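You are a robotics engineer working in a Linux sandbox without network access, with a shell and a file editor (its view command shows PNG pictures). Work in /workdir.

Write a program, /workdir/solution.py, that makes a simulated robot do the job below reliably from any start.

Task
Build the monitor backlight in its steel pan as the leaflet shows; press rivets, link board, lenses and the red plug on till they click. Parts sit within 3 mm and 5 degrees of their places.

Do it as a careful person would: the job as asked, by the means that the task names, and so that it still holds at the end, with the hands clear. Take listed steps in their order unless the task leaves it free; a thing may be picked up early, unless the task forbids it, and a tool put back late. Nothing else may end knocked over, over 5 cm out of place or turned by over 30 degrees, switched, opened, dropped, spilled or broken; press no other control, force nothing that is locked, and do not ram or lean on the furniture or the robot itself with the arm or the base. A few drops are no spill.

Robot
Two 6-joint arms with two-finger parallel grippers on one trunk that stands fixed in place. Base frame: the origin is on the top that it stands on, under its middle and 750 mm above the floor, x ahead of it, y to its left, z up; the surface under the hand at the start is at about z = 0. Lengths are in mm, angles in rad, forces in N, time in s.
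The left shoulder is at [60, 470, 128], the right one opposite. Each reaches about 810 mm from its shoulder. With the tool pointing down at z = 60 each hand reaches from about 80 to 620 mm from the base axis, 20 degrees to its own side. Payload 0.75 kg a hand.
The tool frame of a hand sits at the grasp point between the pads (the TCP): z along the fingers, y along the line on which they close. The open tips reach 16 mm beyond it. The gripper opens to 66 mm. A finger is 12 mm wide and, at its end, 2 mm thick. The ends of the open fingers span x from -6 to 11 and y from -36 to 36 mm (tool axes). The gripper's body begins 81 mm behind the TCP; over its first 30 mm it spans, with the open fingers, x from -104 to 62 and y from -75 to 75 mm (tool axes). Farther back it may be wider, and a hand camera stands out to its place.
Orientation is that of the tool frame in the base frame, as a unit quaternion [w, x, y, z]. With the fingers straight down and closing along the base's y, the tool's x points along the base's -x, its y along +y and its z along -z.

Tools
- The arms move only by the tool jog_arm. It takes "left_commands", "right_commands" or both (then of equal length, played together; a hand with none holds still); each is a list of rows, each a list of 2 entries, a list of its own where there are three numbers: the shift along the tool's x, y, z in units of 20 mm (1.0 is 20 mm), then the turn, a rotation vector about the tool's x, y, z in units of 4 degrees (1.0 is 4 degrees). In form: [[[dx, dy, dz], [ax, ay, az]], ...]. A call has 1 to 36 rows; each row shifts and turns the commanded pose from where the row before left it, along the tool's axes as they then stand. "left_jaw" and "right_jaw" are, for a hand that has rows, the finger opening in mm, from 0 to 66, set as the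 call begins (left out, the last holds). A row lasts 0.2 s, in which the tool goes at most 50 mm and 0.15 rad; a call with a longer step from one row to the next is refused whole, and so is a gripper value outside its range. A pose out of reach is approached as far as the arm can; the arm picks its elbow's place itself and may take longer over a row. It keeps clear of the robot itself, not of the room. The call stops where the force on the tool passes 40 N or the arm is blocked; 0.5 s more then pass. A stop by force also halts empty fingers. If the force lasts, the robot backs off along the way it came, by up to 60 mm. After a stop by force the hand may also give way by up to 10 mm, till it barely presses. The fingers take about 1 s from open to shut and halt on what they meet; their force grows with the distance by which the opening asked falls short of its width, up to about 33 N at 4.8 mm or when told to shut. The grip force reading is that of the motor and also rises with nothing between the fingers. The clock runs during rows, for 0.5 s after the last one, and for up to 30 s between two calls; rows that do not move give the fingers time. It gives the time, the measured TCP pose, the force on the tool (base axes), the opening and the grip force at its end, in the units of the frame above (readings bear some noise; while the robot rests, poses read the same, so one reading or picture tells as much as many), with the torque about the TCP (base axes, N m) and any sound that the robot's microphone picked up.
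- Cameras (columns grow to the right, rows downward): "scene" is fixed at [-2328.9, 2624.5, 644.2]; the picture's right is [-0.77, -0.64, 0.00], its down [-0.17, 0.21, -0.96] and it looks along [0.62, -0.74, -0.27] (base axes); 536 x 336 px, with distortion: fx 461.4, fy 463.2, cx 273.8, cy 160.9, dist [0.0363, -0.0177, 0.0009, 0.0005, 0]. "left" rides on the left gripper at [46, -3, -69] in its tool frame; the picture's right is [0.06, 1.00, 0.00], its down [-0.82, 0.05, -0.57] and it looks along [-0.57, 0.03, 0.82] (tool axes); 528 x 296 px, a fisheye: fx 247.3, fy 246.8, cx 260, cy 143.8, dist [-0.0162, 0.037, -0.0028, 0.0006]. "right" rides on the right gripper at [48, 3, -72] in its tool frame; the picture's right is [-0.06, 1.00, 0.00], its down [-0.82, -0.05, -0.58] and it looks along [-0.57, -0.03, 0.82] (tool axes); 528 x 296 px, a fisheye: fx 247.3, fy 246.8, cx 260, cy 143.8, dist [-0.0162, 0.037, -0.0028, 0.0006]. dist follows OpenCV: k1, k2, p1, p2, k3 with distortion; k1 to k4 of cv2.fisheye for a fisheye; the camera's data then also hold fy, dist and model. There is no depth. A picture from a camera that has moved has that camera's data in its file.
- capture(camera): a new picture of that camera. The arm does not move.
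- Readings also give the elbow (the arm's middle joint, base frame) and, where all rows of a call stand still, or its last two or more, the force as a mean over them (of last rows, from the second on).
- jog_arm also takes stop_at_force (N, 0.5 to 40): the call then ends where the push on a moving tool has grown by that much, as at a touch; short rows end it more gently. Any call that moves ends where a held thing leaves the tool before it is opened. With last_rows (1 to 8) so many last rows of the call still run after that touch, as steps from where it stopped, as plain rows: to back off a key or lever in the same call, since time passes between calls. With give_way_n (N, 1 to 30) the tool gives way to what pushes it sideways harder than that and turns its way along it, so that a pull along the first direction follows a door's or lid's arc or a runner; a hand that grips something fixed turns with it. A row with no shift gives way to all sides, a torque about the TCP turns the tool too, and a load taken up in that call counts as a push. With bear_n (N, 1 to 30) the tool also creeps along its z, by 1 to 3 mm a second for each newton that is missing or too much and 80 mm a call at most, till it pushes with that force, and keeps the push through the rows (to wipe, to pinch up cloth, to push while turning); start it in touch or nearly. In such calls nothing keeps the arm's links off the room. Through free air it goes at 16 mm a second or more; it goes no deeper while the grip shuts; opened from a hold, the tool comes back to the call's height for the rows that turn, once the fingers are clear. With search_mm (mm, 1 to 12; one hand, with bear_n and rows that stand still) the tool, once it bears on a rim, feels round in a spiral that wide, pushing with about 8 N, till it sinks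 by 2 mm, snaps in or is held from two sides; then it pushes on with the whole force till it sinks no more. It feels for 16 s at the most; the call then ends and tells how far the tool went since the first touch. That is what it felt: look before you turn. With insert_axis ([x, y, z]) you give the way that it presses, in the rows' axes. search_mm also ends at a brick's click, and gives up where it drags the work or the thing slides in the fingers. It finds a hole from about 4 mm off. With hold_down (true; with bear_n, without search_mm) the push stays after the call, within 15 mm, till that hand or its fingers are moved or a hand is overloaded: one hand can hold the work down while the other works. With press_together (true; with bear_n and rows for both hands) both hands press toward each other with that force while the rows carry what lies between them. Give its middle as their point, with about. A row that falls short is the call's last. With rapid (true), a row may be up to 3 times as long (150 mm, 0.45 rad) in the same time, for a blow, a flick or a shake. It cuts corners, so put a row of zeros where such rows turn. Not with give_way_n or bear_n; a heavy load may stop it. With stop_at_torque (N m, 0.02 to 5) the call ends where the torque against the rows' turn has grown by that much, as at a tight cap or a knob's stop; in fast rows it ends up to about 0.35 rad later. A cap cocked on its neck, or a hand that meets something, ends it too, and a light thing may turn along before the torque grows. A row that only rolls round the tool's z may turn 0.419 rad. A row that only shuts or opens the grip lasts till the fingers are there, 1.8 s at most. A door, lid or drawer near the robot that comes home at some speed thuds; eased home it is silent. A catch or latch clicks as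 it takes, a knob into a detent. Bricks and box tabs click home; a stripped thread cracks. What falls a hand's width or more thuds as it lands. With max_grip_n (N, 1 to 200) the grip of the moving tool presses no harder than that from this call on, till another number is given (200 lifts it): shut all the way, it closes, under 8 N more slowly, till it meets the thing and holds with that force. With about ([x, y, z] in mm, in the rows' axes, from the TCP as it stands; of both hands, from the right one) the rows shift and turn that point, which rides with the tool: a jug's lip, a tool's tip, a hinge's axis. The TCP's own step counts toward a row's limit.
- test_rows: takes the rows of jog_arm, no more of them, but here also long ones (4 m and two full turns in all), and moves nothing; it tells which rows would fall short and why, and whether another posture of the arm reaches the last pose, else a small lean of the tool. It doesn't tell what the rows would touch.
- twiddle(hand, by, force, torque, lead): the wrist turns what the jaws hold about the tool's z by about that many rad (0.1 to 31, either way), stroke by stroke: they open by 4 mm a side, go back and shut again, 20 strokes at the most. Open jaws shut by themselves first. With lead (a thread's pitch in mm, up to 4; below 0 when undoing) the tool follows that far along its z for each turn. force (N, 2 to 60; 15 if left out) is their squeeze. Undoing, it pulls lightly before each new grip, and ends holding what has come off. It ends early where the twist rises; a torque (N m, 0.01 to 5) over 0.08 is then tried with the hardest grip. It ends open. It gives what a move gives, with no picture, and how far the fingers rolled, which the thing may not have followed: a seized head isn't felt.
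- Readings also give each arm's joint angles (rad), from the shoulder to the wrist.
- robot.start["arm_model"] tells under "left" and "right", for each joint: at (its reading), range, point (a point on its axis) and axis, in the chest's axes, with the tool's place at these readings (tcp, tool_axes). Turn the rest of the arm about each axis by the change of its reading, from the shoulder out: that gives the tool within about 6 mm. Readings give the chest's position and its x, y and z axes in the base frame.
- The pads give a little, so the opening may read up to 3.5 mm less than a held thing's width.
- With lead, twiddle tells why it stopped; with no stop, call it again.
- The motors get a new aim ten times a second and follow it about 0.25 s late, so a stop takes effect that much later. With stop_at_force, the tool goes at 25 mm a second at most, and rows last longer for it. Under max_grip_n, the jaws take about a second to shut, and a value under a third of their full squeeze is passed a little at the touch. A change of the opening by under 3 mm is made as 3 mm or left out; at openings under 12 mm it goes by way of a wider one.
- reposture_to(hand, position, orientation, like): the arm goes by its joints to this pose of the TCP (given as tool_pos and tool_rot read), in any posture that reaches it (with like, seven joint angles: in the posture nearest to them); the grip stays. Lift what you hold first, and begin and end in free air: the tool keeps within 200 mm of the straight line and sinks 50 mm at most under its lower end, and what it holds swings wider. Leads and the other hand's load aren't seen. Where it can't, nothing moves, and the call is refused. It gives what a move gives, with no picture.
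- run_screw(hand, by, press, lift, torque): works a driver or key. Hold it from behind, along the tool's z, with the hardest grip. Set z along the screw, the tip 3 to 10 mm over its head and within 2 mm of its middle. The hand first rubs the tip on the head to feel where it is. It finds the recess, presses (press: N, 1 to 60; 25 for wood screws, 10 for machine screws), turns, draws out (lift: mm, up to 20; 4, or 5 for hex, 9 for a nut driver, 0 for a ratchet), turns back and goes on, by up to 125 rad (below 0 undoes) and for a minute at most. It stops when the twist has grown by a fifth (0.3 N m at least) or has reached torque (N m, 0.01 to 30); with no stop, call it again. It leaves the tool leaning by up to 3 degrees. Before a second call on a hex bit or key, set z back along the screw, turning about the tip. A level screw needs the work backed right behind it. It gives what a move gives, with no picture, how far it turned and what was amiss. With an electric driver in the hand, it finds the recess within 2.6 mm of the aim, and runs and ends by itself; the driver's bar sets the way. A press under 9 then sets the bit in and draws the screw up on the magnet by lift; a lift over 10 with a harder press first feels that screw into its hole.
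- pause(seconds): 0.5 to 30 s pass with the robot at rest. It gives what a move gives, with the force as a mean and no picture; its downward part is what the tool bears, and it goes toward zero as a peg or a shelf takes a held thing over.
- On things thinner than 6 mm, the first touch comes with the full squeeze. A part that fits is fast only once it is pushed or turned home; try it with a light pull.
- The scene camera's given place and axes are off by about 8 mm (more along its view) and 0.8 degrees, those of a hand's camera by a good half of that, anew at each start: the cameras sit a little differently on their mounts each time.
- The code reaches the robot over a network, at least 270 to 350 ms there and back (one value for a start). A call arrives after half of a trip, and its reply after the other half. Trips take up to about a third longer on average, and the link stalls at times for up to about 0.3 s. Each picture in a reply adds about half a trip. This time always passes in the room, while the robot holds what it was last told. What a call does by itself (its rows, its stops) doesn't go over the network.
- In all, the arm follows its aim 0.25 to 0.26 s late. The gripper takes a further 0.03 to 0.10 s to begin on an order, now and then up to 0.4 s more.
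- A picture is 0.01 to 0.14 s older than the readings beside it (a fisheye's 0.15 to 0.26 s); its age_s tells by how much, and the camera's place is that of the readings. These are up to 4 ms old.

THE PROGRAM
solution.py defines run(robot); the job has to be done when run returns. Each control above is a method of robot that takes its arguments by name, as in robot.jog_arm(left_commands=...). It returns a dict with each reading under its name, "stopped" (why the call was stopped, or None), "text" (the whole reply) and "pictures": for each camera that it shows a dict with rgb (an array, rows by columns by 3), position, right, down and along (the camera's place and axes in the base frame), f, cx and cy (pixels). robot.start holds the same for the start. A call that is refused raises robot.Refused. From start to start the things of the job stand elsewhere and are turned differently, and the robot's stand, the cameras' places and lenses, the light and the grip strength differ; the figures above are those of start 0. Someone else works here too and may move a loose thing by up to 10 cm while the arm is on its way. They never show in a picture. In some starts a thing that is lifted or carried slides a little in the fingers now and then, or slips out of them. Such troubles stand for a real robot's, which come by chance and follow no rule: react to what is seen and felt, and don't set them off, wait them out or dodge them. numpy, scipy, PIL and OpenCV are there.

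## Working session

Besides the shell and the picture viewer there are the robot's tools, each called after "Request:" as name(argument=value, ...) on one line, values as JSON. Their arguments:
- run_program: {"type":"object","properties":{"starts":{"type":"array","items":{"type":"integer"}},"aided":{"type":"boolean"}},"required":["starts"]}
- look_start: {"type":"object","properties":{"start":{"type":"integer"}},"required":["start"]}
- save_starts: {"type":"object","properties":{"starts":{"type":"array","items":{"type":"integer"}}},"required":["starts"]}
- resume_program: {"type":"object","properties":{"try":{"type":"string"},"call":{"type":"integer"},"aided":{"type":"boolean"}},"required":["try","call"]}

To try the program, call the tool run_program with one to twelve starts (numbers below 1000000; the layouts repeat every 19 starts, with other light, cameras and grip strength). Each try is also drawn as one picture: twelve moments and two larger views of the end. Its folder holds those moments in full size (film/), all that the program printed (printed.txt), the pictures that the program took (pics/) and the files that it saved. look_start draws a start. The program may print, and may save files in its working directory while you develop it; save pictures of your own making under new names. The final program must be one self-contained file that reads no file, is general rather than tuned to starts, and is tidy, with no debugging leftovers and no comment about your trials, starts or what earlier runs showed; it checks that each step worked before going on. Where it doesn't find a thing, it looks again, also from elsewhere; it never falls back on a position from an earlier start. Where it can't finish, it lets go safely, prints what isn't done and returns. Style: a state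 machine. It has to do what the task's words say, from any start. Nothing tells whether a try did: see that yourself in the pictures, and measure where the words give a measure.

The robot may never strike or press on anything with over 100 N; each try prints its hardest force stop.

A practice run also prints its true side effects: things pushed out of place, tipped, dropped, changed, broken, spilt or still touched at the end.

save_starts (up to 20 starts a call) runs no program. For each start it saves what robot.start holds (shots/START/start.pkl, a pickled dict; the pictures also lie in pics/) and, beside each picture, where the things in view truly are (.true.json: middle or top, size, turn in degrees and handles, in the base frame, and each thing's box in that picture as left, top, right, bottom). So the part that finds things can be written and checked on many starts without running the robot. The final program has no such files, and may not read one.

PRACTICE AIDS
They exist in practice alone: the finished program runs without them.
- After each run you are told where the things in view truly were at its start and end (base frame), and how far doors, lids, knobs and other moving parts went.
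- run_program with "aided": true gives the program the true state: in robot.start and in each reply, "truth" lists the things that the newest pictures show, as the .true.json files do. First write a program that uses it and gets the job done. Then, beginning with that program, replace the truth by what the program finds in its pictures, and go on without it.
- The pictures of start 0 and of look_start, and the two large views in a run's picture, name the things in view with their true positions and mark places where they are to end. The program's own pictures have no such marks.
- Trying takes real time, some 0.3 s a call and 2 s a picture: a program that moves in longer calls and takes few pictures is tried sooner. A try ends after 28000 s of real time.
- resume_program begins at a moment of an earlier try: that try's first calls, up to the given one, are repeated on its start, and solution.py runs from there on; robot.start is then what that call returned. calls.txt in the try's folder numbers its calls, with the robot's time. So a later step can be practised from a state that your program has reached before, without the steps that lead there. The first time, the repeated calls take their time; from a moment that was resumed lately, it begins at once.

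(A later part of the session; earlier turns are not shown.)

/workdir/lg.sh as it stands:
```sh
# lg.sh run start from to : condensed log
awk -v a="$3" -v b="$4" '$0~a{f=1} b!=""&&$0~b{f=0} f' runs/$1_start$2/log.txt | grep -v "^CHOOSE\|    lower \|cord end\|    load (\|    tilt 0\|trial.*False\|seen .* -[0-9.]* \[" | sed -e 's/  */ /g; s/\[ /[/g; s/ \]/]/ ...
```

Request:
run_program(starts=[95,96,97,98,99,100,101,102,103,104,106,107], aided=true)

```text
start 95: the program ran to its end; ended at 1766 s after 1031 calls; force stops 0; side effects: none; picture: runs/031_start95/film.png
truly, at the start (base frame, mm): white light bar middle [378.0, 180.0, 19.0], turned 0.0 degrees; white light bar middle [378.0, 245.0, 19.0], turned 0.0 degrees; round lens middle [474.0, 29.0, 12.0], turned 139.0 degrees; round lens middle [411.0, -237.0, 12.0], turned 120.0 degrees; round lens middle [395.0, -331.0, 9.0], turned 1.0 degrees; black push rivet middle [428.0, -146.0, 13.0], turned -64.0 degrees; round lens middle [518.0, -159.0, 12.0], turned 158.0 degrees; round lens middle [481.0, -331.0, 9.0], turned 111.0 degrees; black push rivet middle [358.0, -255.0, 17.0], turned -90.0 degrees; green link board middle [296.0, -285.0, 15.0], turned 90.0 degrees; red power plug middle [430.0, 135.0, 13.0], turned -62.0 degrees; red power lead middle [438.0, 109.0, 29.0]; steel backlight pan middle [378.0, -5.0, 17.0], turned -90.0 degrees; black kit board middle [378.0, -5.0, 8.0], turned -90.0 degrees; leaflet middle [646.0, -5.0, 133.0], turned -90.0 degrees; yellow cloth middle [404.0, 422.0, 22.0], its own corners [[294.0, 391.0, 1.0], [417.0, 385.0, 1.0], [448.0, 503.0, 1.0], [375.0, 368.0, 22.0]], 18% lying open
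truly, at the end (base frame, mm): white light bar middle [344.0, -4.0, 19.0], turned -90.0 degrees; white light bar middle [413.0, -5.0, 19.0], turned -90.0 degrees; round lens middle [413.0, 41.0, 23.0], turned 105.0 degrees; round lens middle [344.0, 42.0, 23.0], turned 69.0 degrees; round lens middle [344.0, -10.0, 23.0], turned 122.0 degrees; black push rivet middle [344.0, -92.0, 19.0], turned 111.0 degrees; round lens middle [413.0, -11.0, 23.0], turned 174.0 degrees; round lens middle [344.0, -62.0, 23.0], turned -111.0 degrees; round lens middle [413.0, -63.0, 23.0], turned 41.0 degrees; black push rivet middle [412.0, -93.0, 19.0], turned -87.0 degrees; green link board middle [379.0, 87.0, 27.0], turned -90.0 degrees; red power plug middle [379.0, 87.0, 39.0], turned -90.0 degrees; yellow cloth middle [404.0, 422.0, 22.0], its own corners [[294.0, 391.0, 1.0], [417.0, 385.0, 1.0], [448.0, 503.0, 1.0], [375.0, 368.0, 22.0]], 18% lying open; red power lead middle [404.0, 80.0, 40.0]; coils carton middle [308.0, 434.0, -194.0], turned -91.0 degrees; black kit board middle [378.0, -5.0, 8.0], turned -90.0 degrees
S B:ig B:igaf-uci B:igafuci R:igafuc R:igLigafucPc K:iS K:igafuc L:igafuc L:igafucPcigafuc L:igafuc L:igafuc L:igafuc L:igafucPc P:igLigLigaf--------af--------af--------af-ucA. | 12/12 cpu 155 real 3643

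start 96: the program ran to its end; ended at 1203 s after 654 calls; force stops 0; side effects: none; picture: runs/031_start96/film.png
truly, at the start (base frame, mm): white light bar middle [328.0, 230.0, 19.0], turned 0.0 degrees; white light bar middle [328.0, 295.0, 19.0], turned 0.0 degrees; round lens middle [286.0, -125.0, 12.0], turned -83.0 degrees; round lens middle [429.0, -213.0, 12.0], turned 165.0 degrees; round lens middle [361.0, -284.0, 5.0], turned 62.0 degrees; black push rivet middle [407.0, -139.0, 13.0], turned -56.0 degrees; round lens middle [457.0, 119.0, 12.0], turned -137.0 degrees; round lens middle [456.0, -263.0, 12.0], turned 61.0 degrees; round lens middle [334.0, -244.0, 12.0], turned 25.0 degrees; black push rivet middle [312.0, -294.0, 6.0], turned -92.0 degrees; green link board middle [238.0, -180.0, 15.0], turned 0.0 degrees; red power plug middle [381.0, 186.0, 13.0], turned 153.0 degrees; steel backlight pan middle [328.0, 45.0, 17.0], turned -90.0 degrees; black kit board middle [328.0, 45.0, 8.0], turned -90.0 degrees; red power lead middle [427.0, 145.0, 16.0]; leaflet middle [596.0, 45.0, 133.0], turned -90.0 degrees
truly, at the end (base frame, mm): white light bar middle [362.0, 46.0, 19.0], turned -90.0 degrees; white light bar middle [294.0, 46.0, 19.0], turned -90.0 degrees; round lens middle [294.0, 92.0, 23.0], turned -36.0 degrees; round lens middle [362.0, 40.0, 23.0], turned 165.0 degrees; round lens middle [294.0, -12.0, 23.0], turned 162.0 degrees; black push rivet middle [293.0, -42.0, 19.0], turned 128.0 degrees; round lens middle [362.0, 92.0, 23.0], turned -149.0 degrees; round lens middle [294.0, 40.0, 23.0], turned 56.0 degrees; green link board middle [327.0, 138.0, 27.0], turned 90.0 degrees; red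 power plug middle [327.0, 137.0, 38.0], turned -90.0 degrees; yellow cloth middle [354.0, 472.0, 22.0], its own corners [[244.0, 441.0, 1.0], [368.0, 435.0, 1.0], [398.0, 552.0, 1.0], [325.0, 418.0, 22.0]], 18% lying open; red power lead middle [394.0, 139.0, 39.0]; steel backlight pan middle [327.0, 46.0, 17.0], turned -90.0 degrees; black kit board middle [328.0, 45.0, 8.0], turned -90.0 degrees; coils carton middle [258.0, 484.0, -194.0], turned -91.0 degrees; feet carton middle [638.0, -385.0, 25.0], turned -83.0 degrees
truly, parts that move: spares box lid turns from 90 (shut) to 0 (open) degrees: -0 at the start, -0 to -0 on the way, -0 at the end
S B:igafuci B:igaRiig B:ig B:ig B:ig B:igaf-uci R:iS R:igaf---uc R:igLigafuc K:igafuc L:igafuc L:igafuc L:igafuc L:igafuc L:igafuc L:igafuc P:igafucA. | 12/12 stopped in row 7 (left hand)@101 cpu 139 real 2045

start 97: the program ran to its end; ended at 1145 s after 635 calls; force stops 0; side effects: none; picture: runs/031_start97/film.png
truly, at the start (base frame, mm): white light bar middle [328.0, 230.0, 19.0], turned 0.0 degrees; white light bar middle [328.0, 295.0, 19.0], turned 0.0 degrees; round lens middle [283.0, -107.0, 12.0], turned -58.0 degrees; round lens middle [337.0, -213.0, 12.0], turned 119.0 degrees; round lens middle [371.0, -222.0, 12.0], turned -83.0 degrees; black push rivet middle [330.0, -118.0, 13.0], turned 18.0 degrees; round lens middle [470.0, -165.0, 12.0], turned -115.0 degrees; round lens middle [429.0, -230.0, 12.0], turned 85.0 degrees; round lens middle [478.0, -235.0, 12.0], turned -53.0 degrees; black push rivet middle [280.0, -330.0, 6.0], turned -146.0 degrees; green link board middle [246.0, -247.0, 15.0], turned -73.0 degrees; red power plug middle [421.0, 182.0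, 13.0], turned 131.0 degrees; steel backlight pan middle [328.0, 45.0, 17.0], turned -90.0 degrees; black kit board middle [328.0, 45.0, 8.0], turned -90.0 degrees; red power lead middle [425.0, 123.0, 16.0]; leaflet middle [596.0, 45.0, 133.0], turned -90.0 degrees
truly, at the end (base frame, mm): white light bar middle [361.0, 44.0, 19.0], turned -90.0 degrees; white light bar middle [294.0, 45.0, 19.0], turned -90.0 degrees; round lens middle [294.0, 39.0, 23.0], turned -66.0 degrees; round lens middle [361.0, 90.0, 23.0], turned -11.0 degrees; round lens middle [294.0, -13.0, 23.0], turned -71.0 degrees; round lens middle [361.0, 38.0, 23.0], turned 72.0 degrees; round lens middle [294.0, 91.0, 23.0], turned 9.0 degrees; black push rivet middle [293.0, -44.0, 19.0], turned 131.0 degrees; green link board middle [328.0, 136.0, 27.0], turned 90.0 degrees; red power plug middle [328.0, 136.0, 38.0], turned -89.0 degrees; yellow cloth middle [354.0, 472.0, 22.0], its own corners [[244.0, 441.0, 1.0], [368.0, 435.0, 1.0], [398.0, 552.0, 1.0], [325.0, 418.0, 22.0]], 18% lying open; red power lead middle [395.0, 137.0, 32.0]; steel backlight pan middle [328.0, 44.0, 17.0], turned -90.0 degrees; black kit board middle [328.0, 45.0, 8.0], turned -90.0 degrees; coils carton middle [258.0, 484.0, -194.0], turned -91.0 degrees; sockets carton middle [378.0, 484.0, -196.0], turned -95.0 degrees
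S B:igafuci B:igafuci R:igafucPc R:igLigafuc K:iS K:igafuc L:igafuc L:igafuc L:igafuc L:igafucPc L:igafuc L:igafuc P:igLigafucA. | 12/12 cpu 123 real 2053

start 98: the program ran to its end; ended at 1036 s after 549 calls; force stops 0; side effects: none; picture: runs/031_start98/film.png
truly, at the start (base frame, mm): white light bar middle [278.0, 180.0, 19.0], turned 0.0 degrees; white light bar middle [278.0, 245.0, 19.0], turned 0.0 degrees; round lens middle [266.0, -162.0, 12.0], turned -116.0 degrees; round lens middle [432.0, -334.0, 5.0], turned -144.0 degrees; round lens middle [410.0, -292.0, 12.0], turned -54.0 degrees; black push rivet middle [409.0, 79.0, 13.0], turned -54.0 degrees; round lens middle [305.0, -158.0, 12.0], turned 61.0 degrees; round lens middle [424.0, -236.0, 12.0], turned -62.0 degrees; round lens middle [308.0, -242.0, 12.0], turned -15.0 degrees; black push rivet middle [237.0, -383.0, 6.0], turned 86.0 degrees; green link board middle [190.0, -288.0, 15.0], turned 163.0 degrees; red power plug middle [272.0, 54.0, 16.0], turned 6.0 degrees; red power lead middle [329.0, 68.0, 37.0]; steel backlight pan middle [278.0, -5.0, 17.0], turned -90.0 degrees; black kit board middle [278.0, -5.0, 8.0], turned -90.0 degrees; leaflet middle [546.0, -5.0, 133.0], turned -90.0 degrees
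truly, at the end (base frame, mm): white light bar middle [311.0, -5.0, 19.0], turned -90.0 degrees; white light bar middle [243.0, -5.0, 19.0], turned -90.0 degrees; round lens middle [243.0, 41.0, 23.0], turned -101.0 degrees; round lens middle [243.0, -63.0, 23.0], turned 171.0 degrees; round lens middle [311.0, -11.0, 23.0], turned -45.0 degrees; black push rivet middle [243.0, -93.0, 19.0], turned 63.0 degrees; round lens middle [311.0, 41.0, 23.0], turned 70.0 degrees; round lens middle [311.0, -63.0, 23.0], turned -60.0 degrees; round lens middle [243.0, -11.0, 23.0], turned 35.0 degrees; black push rivet middle [311.0, -93.0, 19.0], turned -3.0 degrees; green link board middle [278.0, 87.0, 27.0], turned -90.0 degrees; red power plug middle [278.0, 87.0, 38.0], turned -90.0 degrees; yellow cloth middle [304.0, 422.0, 22.0], its own corners [[194.0, 391.0, 1.0], [317.0, 385.0, 1.0], [348.0, 503.0, 1.0], [275.0, 368.0, 22.0]], 18% lying open; red power lead middle [343.0, 72.0, 46.0]; bezel clips carton middle [588.0, 345.0, 21.0], turned -96.0 degrees; hinges carton middle [578.0, 465.0, 26.0], turned -93.0 degrees
S P:igLi B:igafuci B:ig B:igafuci R:igafuc R:igLigaf-uc K:igafuc L:igafuc L:igafuc L:igafuc L:igafuc L:igafuc L:igafuc P:igafucA. | 12/12 cpu 126 real 1816

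start 99: the program ran to its end; ended at 1162 s after 629 calls; force stops 0; side effects: none; picture: runs/031_start99/film.png
truly, at the start (base frame, mm): white light bar middle [328.0, 230.0, 19.0], turned 0.0 degrees; white light bar middle [328.0, 295.0, 19.0], turned 0.0 degrees; round lens middle [427.0, -30.0, 12.0], turned 31.0 degrees; round lens middle [377.0, -269.0, 12.0], turned -170.0 degrees; round lens middle [451.0, -269.0, 12.0], turned 82.0 degrees; black push rivet middle [427.0, -62.0, 13.0], turned -22.0 degrees; round lens middle [429.0, 91.0, 12.0], turned 119.0 degrees; round lens middle [338.0, -244.0, 12.0], turned 62.0 degrees; round lens middle [400.0, -232.0, 12.0], turned -11.0 degrees; black push rivet middle [215.0, -307.0, 6.0], turned -143.0 degrees; green link board middle [238.0, -180.0, 15.0], turned 0.0 degrees; red power plug middle [380.0, 187.0, 13.0], turned -121.0 degrees; steel backlight pan middle [328.0, 45.0, 17.0], turned -90.0 degrees; red power lead middle [426.0, 150.0, 16.0]; black kit board middle [328.0, 45.0, 8.0], turned -90.0 degrees; leaflet middle [596.0, 45.0, 133.0], turned -90.0 degrees
truly, at the end (base frame, mm): white light bar middle [294.0, 45.0, 19.0], turned -90.0 degrees; white light bar middle [362.0, 44.0, 19.0], turned -90.0 degrees; round lens middle [362.0, 90.0, 23.0], turned 53.0 degrees; round lens middle [362.0, 38.0, 23.0], turned -146.0 degrees; round lens middle [294.0, 39.0, 23.0], turned 116.0 degrees; black push rivet middle [293.0, -43.0, 19.0], turned 140.0 degrees; round lens middle [294.0, -13.0, 23.0], turned 94.0 degrees; round lens middle [294.0, 91.0, 23.0], turned 54.0 degrees; green link board middle [328.0, 137.0, 27.0], turned -90.0 degrees; red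 power plug middle [328.0, 137.0, 38.0], turned -89.0 degrees; yellow cloth middle [354.0, 472.0, 22.0], its own corners [[244.0, 441.0, 1.0], [367.0, 435.0, 1.0], [398.0, 553.0, 1.0], [325.0, 418.0, 22.0]], 18% lying open; red power lead middle [395.0, 138.0, 38.0]; steel backlight pan middle [328.0, 45.0, 17.0], turned -90.0 degrees; black kit board middle [328.0, 45.0, 8.0], turned -90.0 degrees; coils carton middle [258.0, 484.0, -194.0], turned -91.0 degrees; caddy middle [348.0, -422.0, -201.0], turned -90.0 degrees
truly, parts that move: spares box back wall turns from 90 (shut) to 0 (open) degrees: -0 at the start, -0 to -0 on the way, -0 at the end; spares box lid turns from 90 (shut) to 0 (open) degrees: -0 at the start, -0 to -0 on the way, -0 at the end; spares box right lid wing turns from 90 (shut) to 0 (open) degrees: 0 at the start, 0 to 0 on the way, 0 at the end; spares box lid flap turns from 90 (shut) to 0 (open) degrees: 0 at the start, 0 to 0 on the way, 0 at the end
S B:ig B:igafuci B:ig B:igaf-uci R:igafuc R:igaf-uc K:igafuc L:igafuc L:igafuc L:igafucPc L:igafucPc L:igafuc L:igaf-uc P:igaf--ucA. | 12/12 cpu 120 real 2059

start 100: the program ran to its end; ended at 1836 s after 1037 calls; force stops 0; side effects: none; picture: runs/031_start100/film.png
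truly, at the start (base frame, mm): white light bar middle [278.0, 180.0, 19.0], turned 0.0 degrees; white light bar middle [278.0, 245.0, 19.0], turned 0.0 degrees; round lens middle [410.0, -182.0, 12.0], turned 70.0 degrees; round lens middle [444.0, -236.0, 9.0], turned -84.0 degrees; round lens middle [319.0, -315.0, 12.0], turned 89.0 degrees; black push rivet middle [290.0, -162.0, 13.0], turned -2.0 degrees; round lens middle [387.0, -74.0, 12.0], turned 69.0 degrees; round lens middle [395.0, -330.0, 9.0], turned -69.0 degrees; round lens middle [428.0, -288.0, 12.0], turned -167.0 degrees; black push rivet middle [226.0, -217.0, 13.0], turned -43.0 degrees; green link board middle [195.0, -352.0, 8.0], turned 92.0 degrees; red power plug middle [409.0, 109.0, 13.0], turned -1.0 degrees; red power lead middle [364.0, 110.0, 13.0]; steel backlight pan middle [278.0, -5.0, 17.0], turned -90.0 degrees; black kit board middle [278.0, -5.0, 8.0], turned -90.0 degrees; leaflet middle [546.0, -5.0, 133.0], turned -90.0 degrees
truly, at the end (base frame, mm): white light bar middle [311.0, -5.0, 19.0], turned -90.0 degrees; white light bar middle [243.0, -5.0, 19.0], turned -90.0 degrees; round lens middle [311.0, 41.0, 23.0], turned 120.0 degrees; round lens middle [243.0, -63.0, 23.0], turned 108.0 degrees; round lens middle [243.0, 41.0, 23.0], turned 73.0 degrees; black push rivet middle [312.0, -93.0, 19.0], turned -169.0 degrees; round lens middle [243.0, -11.0, 23.0], turned 79.0 degrees; round lens middle [312.0, -63.0, 23.0], turned 66.0 degrees; round lens middle [311.0, -11.0, 23.0], turned -133.0 degrees; black push rivet middle [244.0, -93.0, 19.0], turned 37.0 degrees; green link board middle [278.0, 87.0, 27.0], turned -90.0 degrees; red power plug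 middle [278.0, 87.0, 38.0], turned -88.0 degrees; yellow cloth middle [304.0, 422.0, 22.0], its own corners [[194.0, 391.0, 1.0], [317.0, 385.0, 1.0], [348.0, 503.0, 1.0], [275.0, 368.0, 22.0]], 18% lying open; red power lead middle [315.0, 85.0, 34.0]; bezel clips carton middle [588.0, 345.0, 21.0], turned -96.0 degrees; hinges carton middle [578.0, 465.0, 26.0], turned -93.0 degrees
truly, parts that move: spares box lid flap turns from 90 (shut) to 0 (open) degrees: 0 at the start, 0 to 0 on the way, 0 at the end; spares box lid turns from 90 (shut) to 0 (open) degrees: -0 at the start, -0 to -0 on the way, -0 at the end; spares box back wall turns from 90 (shut) to 0 (open) degrees: -0 at the start, -0 to -0 on the way, -0 at the end
S B:igafuci B:igafuci R:igaf-ucigaf------ucPc R:igLigafucPc K:igafuc L:igiS L:igafucPigafuciPc L:igafucigafuc L:igaf--uc L:igafuc L:igaf-ucPcPcigafucPcigaf--uc L:igafuc P:igafuafucAiAiA. | 12/12 cpu 152 real 3129

start 101: the program ran to its end; ended at 1091 s after 602 calls; force stops 0; side effects: none; picture: runs/031_start101/film.png
truly, at the start (base frame, mm): white light bar middle [328.0, 230.0, 19.0], turned 0.0 degrees; white light bar middle [328.0, 295.0, 19.0], turned 0.0 degrees; round lens middle [498.0, -280.0, 5.0], turned 124.0 degrees; round lens middle [329.0, -179.0, 12.0], turned -29.0 degrees; black push rivet middle [451.0, -156.0, 13.0], turned -80.0 degrees; round lens middle [334.0, -267.0, 12.0], turned 141.0 degrees; round lens middle [433.0, -269.0, 12.0], turned 180.0 degrees; black push rivet middle [273.0, -176.0, 13.0], turned 25.0 degrees; green link board middle [261.0, -262.0, 15.0], turned -35.0 degrees; red power plug middle [453.0, 121.0, 13.0], turned -30.0 degrees; steel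 backlight pan middle [328.0, 45.0, 17.0], turned -90.0 degrees; red power lead middle [426.0, 151.0, 14.0]; black kit board middle [328.0, 45.0, 8.0], turned -90.0 degrees; leaflet middle [596.0, 45.0, 133.0], turned -90.0 degrees; feet carton middle [638.0, -385.0, 25.0], turned -83.0 degrees; yellow cloth middle [354.0, 472.0, 22.0], its own corners [[244.0, 441.0, 1.0], [368.0, 435.0, 1.0], [398.0, 552.0, 1.0], [325.0, 418.0, 22.0]], 18% lying open
truly, at the end (base frame, mm): white light bar middle [362.0, 45.0, 19.0], turned -90.0 degrees; white light bar middle [294.0, 44.0, 19.0], turned -90.0 degrees; round lens middle [294.0, -14.0, 23.0], turned -25.0 degrees; round lens middle [294.0, 90.0, 23.0], turned -10.0 degrees; black push rivet middle [294.0, -43.0, 19.0], turned 177.0 degrees; round lens middle [294.0, 38.0, 23.0], turned -156.0 degrees; round lens middle [362.0, 91.0, 23.0], turned 121.0 degrees; round lens middle [362.0, 39.0, 23.0], turned 177.0 degrees; green link board middle [328.0, 137.0, 27.0], turned -89.0 degrees; red power plug middle [327.0, 137.0, 38.0], turned -89.0 degrees; yellow cloth middle [354.0, 472.0, 22.0], its own corners [[244.0, 441.0, 1.0], [368.0, 435.0, 1.0], [398.0, 552.0, 1.0], [325.0, 418.0, 22.0]], 18% lying open; red power lead middle [377.0, 145.0, 26.0]; steel backlight pan middle [328.0, 45.0, 17.0], turned -90.0 degrees; black kit board middle [328.0, 45.0, 8.0], turned -90.0 degrees; coils carton middle [258.0, 484.0, -194.0], turned -91.0 degrees; sockets carton middle [378.0, 484.0, -196.0], turned -95.0 degrees
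S B:igafuci B:igafuci R:igafucPc R:igafuc K:igafucPc L:igafuc L:igafucPcPcigafuc L:igafuc L:iS L:igafuc L:igafuc L:igafuc P:igafucA. | 12/12 cpu 115 real 1961

start 102: the program ran to its end; ended at 1098 s after 592 calls; force stops 0; side effects: none; picture: runs/031_start102/film.png
truly, at the start (base frame, mm): white light bar middle [328.0, 230.0, 19.0], turned 0.0 degrees; white light bar middle [328.0, 295.0, 19.0], turned 0.0 degrees; round lens middle [429.0, -91.0, 12.0], turned 40.0 degrees; round lens middle [351.0, -282.0, 9.0], turned 153.0 degrees; round lens middle [422.0, -252.0, 12.0], turned 85.0 degrees; black push rivet middle [476.0, -99.0, 13.0], turned 36.0 degrees; round lens middle [417.0, 187.0, 12.0], turned 96.0 degrees; round lens middle [462.0, -177.0, 12.0], turned 142.0 degrees; round lens middle [345.0, -215.0, 12.0], turned -13.0 degrees; black push rivet middle [240.0, -283.0, 6.0], turned 170.0 degrees; green link board middle [238.0, -180.0, 15.0], turned 0.0 degrees; red power plug middle [429.0, 59.0, 13.0], turned 9.0 degrees; red power lead middle [430.0, 109.0, 23.0]; steel backlight pan middle [328.0, 45.0, 17.0], turned -90.0 degrees; black kit board middle [328.0, 45.0, 8.0], turned -90.0 degrees; leaflet middle [601.0, 30.0, 133.0], turned -89.0 degrees
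truly, at the end (base frame, mm): white light bar middle [362.0, 45.0, 19.0], turned -90.0 degrees; white light bar middle [294.0, 45.0, 19.0], turned -90.0 degrees; round lens middle [294.0, 91.0, 23.0], turned 79.0 degrees; round lens middle [294.0, -13.0, 23.0], turned -82.0 degrees; round lens middle [362.0, 39.0, 23.0], turned 86.0 degrees; round lens middle [362.0, 91.0, 23.0], turned 55.0 degrees; round lens middle [294.0, 39.0, 23.0], turned -2.0 degrees; black push rivet middle [293.0, -43.0, 19.0], turned 174.0 degrees; green link board middle [328.0, 137.0, 27.0], turned -91.0 degrees; red power plug middle [328.0, 138.0, 38.0], turned -90.0 degrees; yellow cloth middle [354.0, 472.0, 22.0], its own corners [[244.0, 441.0, 1.0], [367.0, 435.0, 1.0], [398.0, 553.0, 1.0], [325.0, 418.0, 22.0]], 18% lying open; red power lead middle [389.0, 117.0, 46.0]; steel backlight pan middle [328.0, 45.0, 17.0], turned -90.0 degrees; black kit board middle [328.0, 45.0, 8.0], turned -90.0 degrees; coils carton middle [258.0, 484.0, -194.0], turned -91.0 degrees; caddy middle [348.0, -422.0, -201.0], turned -90.0 degrees
truly, parts that move: spares box lid turns from 90 (shut) to 0 (open) degrees: -0 at the start, -0 to -0 on the way, -0 at the end; spares box lid flap turns from 90 (shut) to 0 (open) degrees: 0 at the start, 0 to 0 on the way, 0 at the end
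S B:igafuafuci B:igafuci R:igafuc R:igLigaf----ucPc K:igafuc L:igafuc L:igafuc L:igafuc L:igafuc L:igafuc L:igafucPc P:igafucA. | 12/12 cpu 111 real 1925

start 103: the program ran to its end; ended at 1438 s after 790 calls; force stops 0; side effects: none; picture: runs/031_start103/film.png
truly, at the start (base frame, mm): white light bar middle [278.0, 230.0, 19.0], turned 0.0 degrees; white light bar middle [278.0, 295.0, 19.0], turned 0.0 degrees; round lens middle [372.0, 32.0, 12.0], turned -113.0 degrees; round lens middle [403.0, -282.0, 9.0], turned 163.0 degrees; round lens middle [443.0, -254.0, 9.0], turned 138.0 degrees; black push rivet middle [385.0, -32.0, 13.0], turned -27.0 degrees; round lens middle [421.0, -7.0, 12.0], turned 52.0 degrees; round lens middle [413.0, -207.0, 12.0], turned -13.0 degrees; round lens middle [305.0, -245.0, 12.0], turned 163.0 degrees; black push rivet middle [263.0, -231.0, 13.0], turned -77.0 degrees; green link board middle [232.0, -175.0, 15.0], turned -93.0 degrees; red power plug middle [329.0, 187.0, 13.0], turned -10.0 degrees; red power lead middle [370.0, 160.0, 19.0]; steel backlight pan middle [278.0, 45.0, 17.0], turned -90.0 degrees; black kit board middle [278.0, 45.0, 8.0], turned -90.0 degrees; leaflet middle [546.0, 45.0, 133.0], turned -90.0 degrees
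truly, at the end (base frame, mm): white light bar middle [312.0, 46.0, 19.0], turned -90.0 degrees; white light bar middle [243.0, 46.0, 19.0], turned -90.0 degrees; round lens middle [312.0, 92.0, 23.0], turned -156.0 degrees; round lens middle [243.0, -12.0, 23.0], turned 147.0 degrees; round lens middle [312.0, -12.0, 23.0], turned 122.0 degrees; round lens middle [312.0, 40.0, 23.0], turned 82.0 degrees; round lens middle [243.0, 92.0, 23.0], turned -7.0 degrees; round lens middle [243.0, 40.0, 23.0], turned -136.0 degrees; black push rivet middle [243.0, -42.0, 19.0], turned 122.0 degrees; green link board middle [277.0, 138.0, 27.0], turned 90.0 degrees; red power plug middle [277.0, 137.0, 38.0], turned -89.0 degrees; yellow cloth middle [304.0, 472.0, 22.0], its own corners [[194.0, 441.0, 1.0], [318.0, 435.0, 1.0], [348.0, 552.0, 1.0], [275.0, 418.0, 22.0]], 18% lying open; red power lead middle [340.0, 140.0, 45.0]; steel backlight pan middle [277.0, 46.0, 17.0], turned -90.0 degrees; black kit board middle [278.0, 45.0, 8.0], turned -90.0 degrees; feet carton middle [588.0, -385.0, 25.0], turned -83.0 degrees
S B:igafuci B:ig B:igafuci R:igafucPigLigafuciigaLi R:igLi B:igafuci R:iS R:igafuc R:igafuc K:igafuc L:igafuc L:igafuc L:igafuc L:igafuc L:igafuc L:igafucPc P:igaf-ucA. | 12/12 cpu 151 real 2457

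start 104: the program ran to its end; ended at 1779 s after 975 calls; force stops 0; side effects: none; picture: runs/031_start104/film.png
truly, at the start (base frame, mm): white light bar middle [378.0, 230.0, 19.0], turned 0.0 degrees; white light bar middle [378.0, 295.0, 19.0], turned 0.0 degrees; round lens middle [484.0, -61.0, 12.0], turned 176.0 degrees; round lens middle [443.0, -232.0, 12.0], turned 148.0 degrees; round lens middle [443.0, -273.0, 12.0], turned -163.0 degrees; round lens middle [522.0, -89.0, 12.0], turned 67.0 degrees; round lens middle [403.0, -180.0, 12.0], turned -113.0 degrees; round lens middle [516.0, -181.0, 12.0], turned -147.0 degrees; black push rivet middle [301.0, -158.0, 13.0], turned -72.0 degrees; green link board middle [320.0, -307.0, 12.0], turned 25.0 degrees; red power plug middle [485.0, 75.0, 13.0], turned -75.0 degrees; steel backlight pan middle [378.0, 45.0, 17.0], turned -90.0 degrees; black kit board middle [378.0, 45.0, 8.0], turned -90.0 degrees; red power lead middle [495.0, 119.0, 14.0]; leaflet middle [646.0, 45.0, 133.0], turned -90.0 degrees; yellow cloth middle [404.0, 472.0, 22.0], its own corners [[294.0, 441.0, 1.0], [418.0, 435.0, 1.0], [448.0, 552.0, 1.0], [375.0, 418.0, 22.0]], 18% lying open
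truly, at the end (base frame, mm): white light bar middle [357.0, 32.0, 17.0], turned -90.0 degrees; white light bar middle [399.0, 34.0, 22.0], turned -105.0 degrees; round lens middle [484.0, -61.0, 12.0], turned 176.0 degrees; round lens middle [443.0, -232.0, 12.0], turned 148.0 degrees; round lens middle [443.0, -273.0, 12.0], turned -163.0 degrees; black push rivet middle [516.0, -29.0, 13.0], turned 36.0 degrees; round lens middle [522.0, -89.0, 12.0], turned 67.0 degrees; round lens middle [403.0, -180.0, 12.0], turned -113.0 degrees; round lens middle [516.0, -181.0, 12.0], turned -147.0 degrees; black push rivet middle [379.0, -121.0, 13.0], turned -132.0 degrees; green link board middle [320.0, -307.0, 12.0], turned 25.0 degrees; red power plug middle [484.0, 76.0, 13.0], turned -66.0 degrees; yellow cloth middle [404.0, 472.0, 22.0], its own corners [[294.0, 441.0, 1.0], [418.0, 435.0, 1.0], [448.0, 552.0, 1.0], [375.0, 418.0, 22.0]], 18% lying open; steel backlight pan middle [378.0, 45.0, 17.0], turned -90.0 degrees; black kit board middle [378.0, 45.0, 8.0], turned -90.0 degrees; coils carton middle [308.0, 484.0, -194.0], turned -91.0 degrees
S B:ig B:igafuci B:ig B:igafuci R:igafuciS R:igafucigafuciigaLi R:igLi B:iigafuci R:igafuaf--ucPigLRiS R:iS R:igLigafuciigafuciS R:igigLigaLX. | 1/12 pop@557 stopped in row 12 (right han@598 cpu 193 real 2971

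start 106: the program ran to its end; ended at 1167 s after 631 calls; force stops 0; side effects: none; picture: runs/031_start106/film.png
truly, at the start (base frame, mm): white light bar middle [328.0, 180.0, 19.0], turned 0.0 degrees; white light bar middle [328.0, 245.0, 19.0], turned 0.0 degrees; round lens middle [454.0, -183.0, 12.0], turned 44.0 degrees; round lens middle [379.0, -308.0, 12.0], turned -54.0 degrees; round lens middle [454.0, -285.0, 12.0], turned -63.0 degrees; black push rivet middle [437.0, 43.0, 13.0], turned -59.0 degrees; round lens middle [391.0, -211.0, 12.0], turned -126.0 degrees; round lens middle [497.0, -327.0, 5.0], turned 125.0 degrees; round lens middle [343.0, -273.0, 12.0], turned 28.0 degrees; black push rivet middle [271.0, -261.0, 13.0], turned 14.0 degrees; green link board middle [231.0, -336.0, 12.0], turned 135.0 degrees; red power plug middle [383.0, 134.0, 13.0], turned 105.0 degrees; steel backlight pan middle [328.0, -5.0, 17.0], turned -90.0 degrees; black kit board middle [328.0, -5.0, 8.0], turned -90.0 degrees; red power lead middle [423.0, 87.0, 16.0]; feet carton middle [638.0, -435.0, 25.0], turned -83.0 degrees
truly, at the end (base frame, mm): white light bar middle [294.0, -5.0, 19.0], turned -90.0 degrees; white light bar middle [362.0, -6.0, 19.0], turned -90.0 degrees; round lens middle [362.0, 40.0, 23.0], turned 98.0 degrees; round lens middle [294.0, 41.0, 23.0], turned -21.0 degrees; round lens middle [294.0, -63.0, 23.0], turned -24.0 degrees; black push rivet middle [293.0, -93.0, 19.0], turned -162.0 degrees; round lens middle [294.0, -11.0, 23.0], turned -108.0 degrees; round lens middle [362.0, -12.0, 23.0], turned 52.0 degrees; green link board middle [327.0, 87.0, 27.0], turned -90.0 degrees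; red power plug middle [327.0, 86.0, 38.0], turned -90.0 degrees; yellow cloth middle [354.0, 422.0, 22.0], its own corners [[244.0, 391.0, 1.0], [368.0, 385.0, 1.0], [398.0, 502.0, 1.0], [325.0, 368.0, 22.0]], 18% lying open; red power lead middle [377.0, 67.0, 52.0]; coils carton middle [258.0, 434.0, -194.0], turned -91.0 degrees; black kit board middle [328.0, -5.0, 8.0], turned -90.0 degrees; steel backlight pan middle [327.0, -5.0, 17.0], turned -90.0 degrees; sockets carton middle [378.0, 434.0, -196.0], turned -95.0 degrees
truly, parts that move: spares box lid flap turns from 90 (shut) to 0 (open) degrees: 0 at the start, 0 to 0 on the way, 0 at the end; spares box lid turns from 90 (shut) to 0 (open) degrees: -0 at the start, -0 to -0 on the way, -0 at the end
S B:igafuci B:igafuci R:igafuc R:igLigaf-uc K:igafuc L:igafuc L:igafuc L:igafuc L:igafuc L:igafuc L:igafuc P:igLigafuciS P:igafucA. | 12/12 cpu 134 real 2094

start 107: the program ran to its end; ended at 1604 s after 810 calls; force stops 0; side effects: none; picture: runs/031_start107/film.png
truly, at the start (base frame, mm): white light bar middle [328.0, 230.0, 19.0], turned 0.0 degrees; white light bar middle [328.0, 295.0, 19.0], turned 0.0 degrees; round lens middle [341.0, -138.0, 12.0], turned 15.0 degrees; round lens middle [396.0, -217.0, 12.0], turned -44.0 degrees; round lens middle [471.0, -188.0, 12.0], turned -128.0 degrees; black push rivet middle [438.0, -136.0, 13.0], turned -39.0 degrees; round lens middle [294.0, -125.0, 12.0], turned 24.0 degrees; round lens middle [341.0, -189.0, 12.0], turned 167.0 degrees; round lens middle [354.0, -242.0, 12.0], turned -57.0 degrees; black push rivet middle [271.0, -156.0, 13.0], turned 42.0 degrees; green link board middle [310.0, -317.0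, 8.0], turned -140.0 degrees; red power plug middle [467.0, 31.0, 13.0], turned 81.0 degrees; steel backlight pan middle [328.0, 45.0, 17.0], turned -90.0 degrees; black kit board middle [328.0, 45.0, 8.0], turned -90.0 degrees; red power lead middle [416.0, 60.0, 17.0]; leaflet middle [596.0, 45.0, 133.0], turned -90.0 degrees
truly, at the end (base frame, mm): white light bar middle [293.0, 45.0, 19.0], turned -90.0 degrees; white light bar middle [362.0, 45.0, 19.0], turned -90.0 degrees; round lens middle [293.0, 91.0, 23.0], turned 32.0 degrees; round lens middle [293.0, -13.0, 23.0], turned -40.0 degrees; round lens middle [362.0, 91.0, 23.0], turned -72.0 degrees; black push rivet middle [293.0, -44.0, 19.0], turned 132.0 degrees; round lens middle [362.0, 39.0, 23.0], turned 63.0 degrees; round lens middle [293.0, 39.0, 23.0], turned 164.0 degrees; round lens middle [362.0, -13.0, 23.0], turned -39.0 degrees; green link board middle [327.0, 136.0, 27.0], turned -90.0 degrees; red power plug middle [327.0, 137.0, 38.0], turned -90.0 degrees; yellow cloth middle [354.0, 472.0, 22.0], its own corners [[244.0, 441.0, 1.0], [367.0, 435.0, 1.0], [398.0, 553.0, 1.0], [325.0, 418.0, 22.0]], 18% lying open; red power lead middle [360.0, 114.0, 43.0]; steel backlight pan middle [327.0, 44.0, 17.0], turned -90.0 degrees; black kit board middle [328.0, 45.0, 8.0], turned -90.0 degrees; coils carton middle [258.0, 484.0, -194.0], turned -91.0 degrees
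S B:igafuci B:igafuci R:igafuc R:igafuc K:ig K:ig K:ig K:ig K:ig K:ig K:ig K:ig K:ig K:ig K:ig K:ig K:ig K:ig K:ig K:ig K:ig K:ig K:ig K:ig K:ig K:igLigafuc L:igafucPc L:igafuc L:igafuc L:igafuc L:igafuc L:igafuc P:igLigigigigLigaf--ucA. | 12/12 pop@431 cpu 225 real 2873
```

```bash
cd /workdir; W=520 bash lg.sh 031 104 "INSPECT rivet" "" | head -48
```

```text
INSPECT rivet n=127 | seen rivet [-76.65 -202.13 13.02] 1.07 [-0.9 -0.44 -0.04] | belief [-76.7 -202.1 13.] tilt 92 truth [-0.3 -0.9 -0.] 91
GRASP rivet n=135 | plan right True 2.14 [-52, 40] 24.6 [34.25 -88.56 17.97] | confirm 0.9 68 1.24 [0.14 0.26 -0.07] | at [-0.13 0.51 -0.36] | grip 10.4 11.6
ALIGN rivet n=148 | held 0 0.67 [-0.54 0.24 1.3 -0.11 -4.03 -0.18] | bearer 0.87 31 [-0.02 0.28 -0.] off [0.45 -0.22 -0.] | belief [37. -90.9 30.5] tilt 4 truth [0. -0.1 1.5] 3
FIT rivet n=153 | tap [0. 0.] [0.76 -0.15 8.95] [-0.12 -0.25 3.47]
PUSH rivet n=158 | bearer 0.52 23 [-0.49 -0.43 0.] off [4.96 -0.58 -0.] | slide [0.47 -0.07 1.98] | slide [0.87 0.46 2.08] | slide [0.7 -0.69 0.5] | slide [0.78 0.25 0.59] | bearer 0.53 45 [-0.25 0.04 -0.] off [4.71 -0.54 -0.] | slide [1.87 -0.21 3.51] | slide [0.75 0.05 -0.15] | slide [0.28 0.2 -0.3] | bearer 0.34 56 [-0.37 0.1 -0.] off [4.34 -0.44 -0.] | slide [1.16 -0.54 1.94] | slide [1.32 0.22 1.93] | slide [0.59 -0.03 -0.41] | slide [-1.14 -0.42 -2.7] | push 16 [-18.12 0.68 1.61] | push 23 [-18.22 0.78 1.51]
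CHECK rivet n=177 | confirm 0.14 43 -1.59 [-0.77 0.24 -0.29] | belief [38.2 -88.6 19.1] tilt 0 truth [-33.2 2.6 -3.1] 91
INSPECT rivet n=178 | belief [38.2 -88.6 19.1] tilt 0 truth [-33.2 2.6 -3.1] 91
SURVEY n=184 | seen rivet [5.51 -85.33 16.26] 1.96 [-0.99 0.12 -0.05] | seen rivet [56.52 -121.79 14.76] 0.32 [0.46 -0.21 0.86] | parts link(-58,-352) plug(108,30) lens(65,-277) lens(106,-106) lens(144,-134) lens(138,-226) lens(25,-225) lens(65,-318) rive(93,-67) rive(6,-85)
INSPECT rivet n=202 | seen rivet [5.52 -85.36 16.38] 1.9 [-0.99 0.1 -0.05] | belief [5.5 -85.4 16.4] tilt 93 truth [-0.5 -0.6 -0.4] 91
GRASP rivet n=210 | plan right True 1.73 [43, -50] 24.6 [38.25 -88.65 18.12] | confirm 0.79 70 1.48 [-0.12 0.31 -0.09] | at [-0.3 0.6 0.56] | grip 10.4 11.6
ALIGN rivet n=222 | held 0 0.72 [-0.62 -0.29 0.64 0.04 -1.67 -0.14] | bearer 0.34 307 [-0.25 -0.05 -0.] off [4.09 -0.49 -0.] | belief [40.1 -89.5 32.6] tilt 2 truth [-1.1 0.5 0.4] 2
FIT rivet n=227 | tap [0. 0.] [-0.17 1.05 10.06] [-0.45 0.05 3.57]
PUSH rivet n=236 | bearer 0.42 315 [-0.91 0.62 -0.04] off [3.18 0.14 -0.05] | slide [-2.25 1.22 0.21] | slide [0.86 -0.69 -0.45] | slide [0.08 -1.67 -0.09] | slide [0.11 0.78 1.66] | bearer 0.45 312 [-1.33 0.44 -0.03] off [1.85 0.58 -0.08] | slide [-1.58 -0.09 1.52] | slide [-1.41 -0.2 1.22] | slide [-0.32 0.16 0.29] | slide [1.8 1.14 0.16] | bearer 0.38 308 [-0.57 0.22 -0.01] off [1.28 0.8 -0.08] | slide [-1.12 1.2 -0.23] | slide [0.08 -0.69 0.1] | slide [-0. -0.87 0.23] | slide [-0.22 0.14 0.41] | push 16 [-8.68 
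CHECK rivet n=266 | confirm 0.39 49 -0.66 [-0.53 -0.67 -0.35] | belief [33.8 -86.8 19.] tilt 0 truth [-9.8 -5.2 -1.] 0
INSPECT rivet n=267 | seen rivet [24.16 -91.99 18.2] 2.02 [0.11 0.03 0.99] | belief [24.2 -92. 18.2] tilt 6 truth [-0.2 -0. -0.2] 0
GRASP rivet n=273 | plan right True 0.26 [-4, -10] 24.6 [33.84 -86.78 17.96] | confirm 0.49 61 1.35 [0.33 -0.11 -0.12] | at [-0.22 0.13 0.03] | grip 10.5 11.6
ALIGN rivet n=285 | held 0 0.88 [0.16 0.05 0.02 0.07 -10.67 -0.29] | bearer 0.34 112 [-0.44 0.17 0.] off [2.09 1.66 -0.07] | belief [34.2 -86.6 31.3] tilt 11 truth [-0.2 -0.4 -0.3] 6
FIT rivet n=290 | tap [0. 0.] [-1.68 -2.73 6.17] [-0.39 -0.81 3.63]
PUSH rivet n=302 | bearer 0.44 50 [0.17 -0.19 -0.] off [7.26 1.73 -0.07] | slide [-5.07 1.25 0.83] | slide [-5.01 1.26 0.88] | slide [0.95 1.08 -0.15] | slide [5.96 -1.63 0.32] | bearer 0.49 47 [-0.96 0.09 0.] off [6.3 1.8 -0.07] | slide [-0.48 0.97 4.94] | slide [0.12 0.79 0.55] | slide [0.7 -0.69 -0.84] | slide [-0.58 -0.1 -0.49] | bearer 0.43 67 [-0.33 -0.16 -0.] off [5.97 1.64 -0.07] | slide [0.72 0.26 4.05] | slide [0.28 -0.11 0.51] | push 16 [-27.2 -0.86 -0.76] | push 23 [-27.2 -0.66 -0.87]
CHECK rivet n=320 | confirm 0.14 28 -0.71 [-0.19 -0.32 -0.15] | belief [39.2 -86.8 19.] tilt 0 truth [-31.2 -2.2 -1.] 6
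INSPECT rivet n=321 | seen rivet [8.27 -88.53 18.07] 2.03 [0.08 0.09 0.99] | belief [8.3 -88.5 18.1] tilt 7 truth [-0.3 -0.5 -0.1] 6
INSPECT rivet n=327 | seen rivet [8.42 -88.49 18.16] 2.1 [0.03 0.06 1.] | belief [8.4 -88.5 18.2] tilt 4 truth [-0.4 -0.5 -0.2] 6
GRASP rivet n=333 | plan right True 0.26 [-6, -10] 24.6 [39.16 -86.77 18.] | confirm 0.84 61 1.77 [0.08 0. -0.15] | at [-1.03 0.2 -0.05] | grip 10.5 11.6
ALIGN rivet n=346 | held 5 0.8 [1.71 0.17 0.55 0.52 -13.39 -0.06] | bearer 0.46 80 [-0.64 0.08 -0.] off [10.32 2.12 -0.07] | belief [37.6 -88.7 30.8] tilt 13 truth [0.4 -0.3 -1.8] 2
LAY rivet n=351 | laid [-0.72 -0.35 -0.35]
INSPECT rivet n=365 | seen rivet [8.19 -87.66 17.81] 1.94 [-0.02 0.01 1.] | belief [8.2 -87.7 17.8] tilt 1 truth [-0.2 -0.3 0.2] 0
INSPECT rivet n=371 | seen rivet [8.13 -87.63 18.04] 2.14 [-0.02 0.01 1.] | belief [8.1 -87.6 18.] tilt 1 truth [-0.1 -0.4 -0.] 0
GRASP rivet n=377 | plan right False 7.32 [-49, 40] 24.6 [-61. -165. 12.78] | confirm 0.86 74 0.99 [-0.55 0.56 -0.29] | at [0.48 0.34 0.51] | grip 10.7 11.6
LAY rivet n=392 | laid [-0.43 -0.65 0.85]
INSPECT rivet n=407 | seen rivet [-64.78 -166.4 13.21] 1.21 [1. 0.02 -0.04] | belief [-64.8 -166.4 13.2] tilt 92 truth [-0.2 -0.6 -0.2] 91
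INSPECT light bar n=413 | seen light bar [16.14 1.33 18.34] 1.08 [-0.12 0. 0.99] | seen light bar [24.96 23.87 18.49] 0.14 [0.08 0.05 -1.] | belief [16.1 1.3 18.3] tilt 7 truth [-0.1 -0.3 -0.3] 6
INSPECT light bar n=419 | seen light bar [16.06 1.24 18.54] 0.93 [-0.12 0. 0.99] | seen light bar [21.43 19.83 23.22] 0.23 [0.03 -0.02 1.] | belief [16.1 1.2 18.5] tilt 7 truth [-0.1 -0.2 -0.5] 6
GRASP light bar n=423 | plan left True 0.46 [2, 0] 31.4 [33.69 -0.44 15.21] | confirm 0.93 260 0.18 [0.22 -0.12 -0.24] | at [-0.4 0.85 0.59] | grip 17.0 18.4
ALIGN light bar n=433 | held 0 0.87 [0.18 0.24 0.75 -0.31 0.06 -0.86] | belief [33.5 -0.9 30.9] tilt 0 truth [-0.5 -0.1 0.1] 1
FIT light bar n=438 | tap [0. 0.] [0.1 0.49 8.53] [0.41 -0.34 0.02]
PUSH light bar n=442
CHECK light bar n=445 | belief [33.6 -0.5 19.5] tilt 0 truth [-0.6 -0.5 -0.5] 0
INSPECT light bar n=445 | seen light bar [33.02 -0.72 19.84] 0.84 [-0.01 0. 1.] | belief [33.1 -0.7 19.5] tilt 0 truth [-0.1 -0.3 -0.5] 0
INSPECT rivet n=449 | seen rivet [-64.91 -166.37 13.22] 1.12 [1. 0.02 -0.05] | belief [-64.9 -166.4 13.2] tilt 93 truth [-0.1 -0.6 -0.2] 91
GRASP rivet n=457 | plan right True 1.76 [43, -50] 24.6 [32.12 -88.72 18.09] | confirm 0.76 72 0.52 [-0.1 -0. -0.04] | at [-0.7 0.29 -0.2] | grip 10.5 11.6
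ALIGN rivet n=468 | held 0 0.81 [-0.49 -0.69 0.92 0.21 -0.37 -0.8] | bearer 0.94 309 [0.08 -0.05 0.13] off [-0.82 -0.26 0.13] | belief [33.5 -90.7 31.7] tilt 1 truth [-0.5 0.7 0.3] 1
FIT rivet n=473 | tap [0. 0.] [0.18 -0.09 9.18] [0.08 0.31 3.47]
PUSH rivet n=482 | bearer 0.87 324 [-0.08 0.16 -0.01] off [-0.9 -0.11 0.12] | slide [-0.31 -0.21 -2.55] | slide [-0.72 -0.96 -1.94] | slide [-0.77 -0.96 -1.86] | slide [-0.7 -0.91 -1.83] | bearer 0.83 322 [0.4 0.01 -0.02] off [-0.5 -0.09 0.1] | push 16 [1.64 1.42 5.85] | push 23 [1.66 1.45 5.68] | bearer 0.86 315 [0.1 0.03 0.01] off [-0.4 -0.06 0.11] | slide [0.24 0.71 0.08] | slide [-1.08 -1.05 -0.39] | slide [-0.57 -0.36 0.08] | slide [-0.35 -0.33 0.04] | bearer 0.88 321 [-0.09 0.01 0.03] off [-0.49 -0.05 0.14] |
ALIGN rivet n=521 | held 0 0.78 [-0.13 0.17 0.46 -0.08 -0.23 0.22] | bearer 0.95 271 [-0.07 0.01 0.04] off [-0.63 0.05 0.27] | belief [33.2 -88.4 35.5] tilt 1 truth [-1.2 0.4 0.5] 1
FIT rivet n=527 | tap [0. 0.] [0.48 0.01 9.52] [0.09 0.13 5.76] | tap [-1. 0.6] [-0.92 0.38 8.87] [-0.46 0.65 5.84] | tap [1. -0.8] [1.13 -1.25 8.18] [1.3 -0.02 5.57]
PUSH rivet n=549 | bearer 0.82 322 [-0.35 0.1 -0.01] off [-0.98 0.15 0.26] | slide [0.44 0.83 0.52] | slide [-0.82 -0.58 -0.44] | slide [-0.61 0.33 2.22] | slide [-0.53 0.51 2.12] | push 16 [1.54 -0.51 -0.21] | [call 556] {'heard': 'snap'} | push 23 [1.58 -0.24 -1.05] True | [call 557] {'heard': 'pop'}
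CHECK rivet n=559 | confirm 0.53 68 1.08 [1.41 -0.19 0.12] | belief [33.5 -88. 19.5] tilt 1 truth [-0.5 -0. 1.5] 0
```

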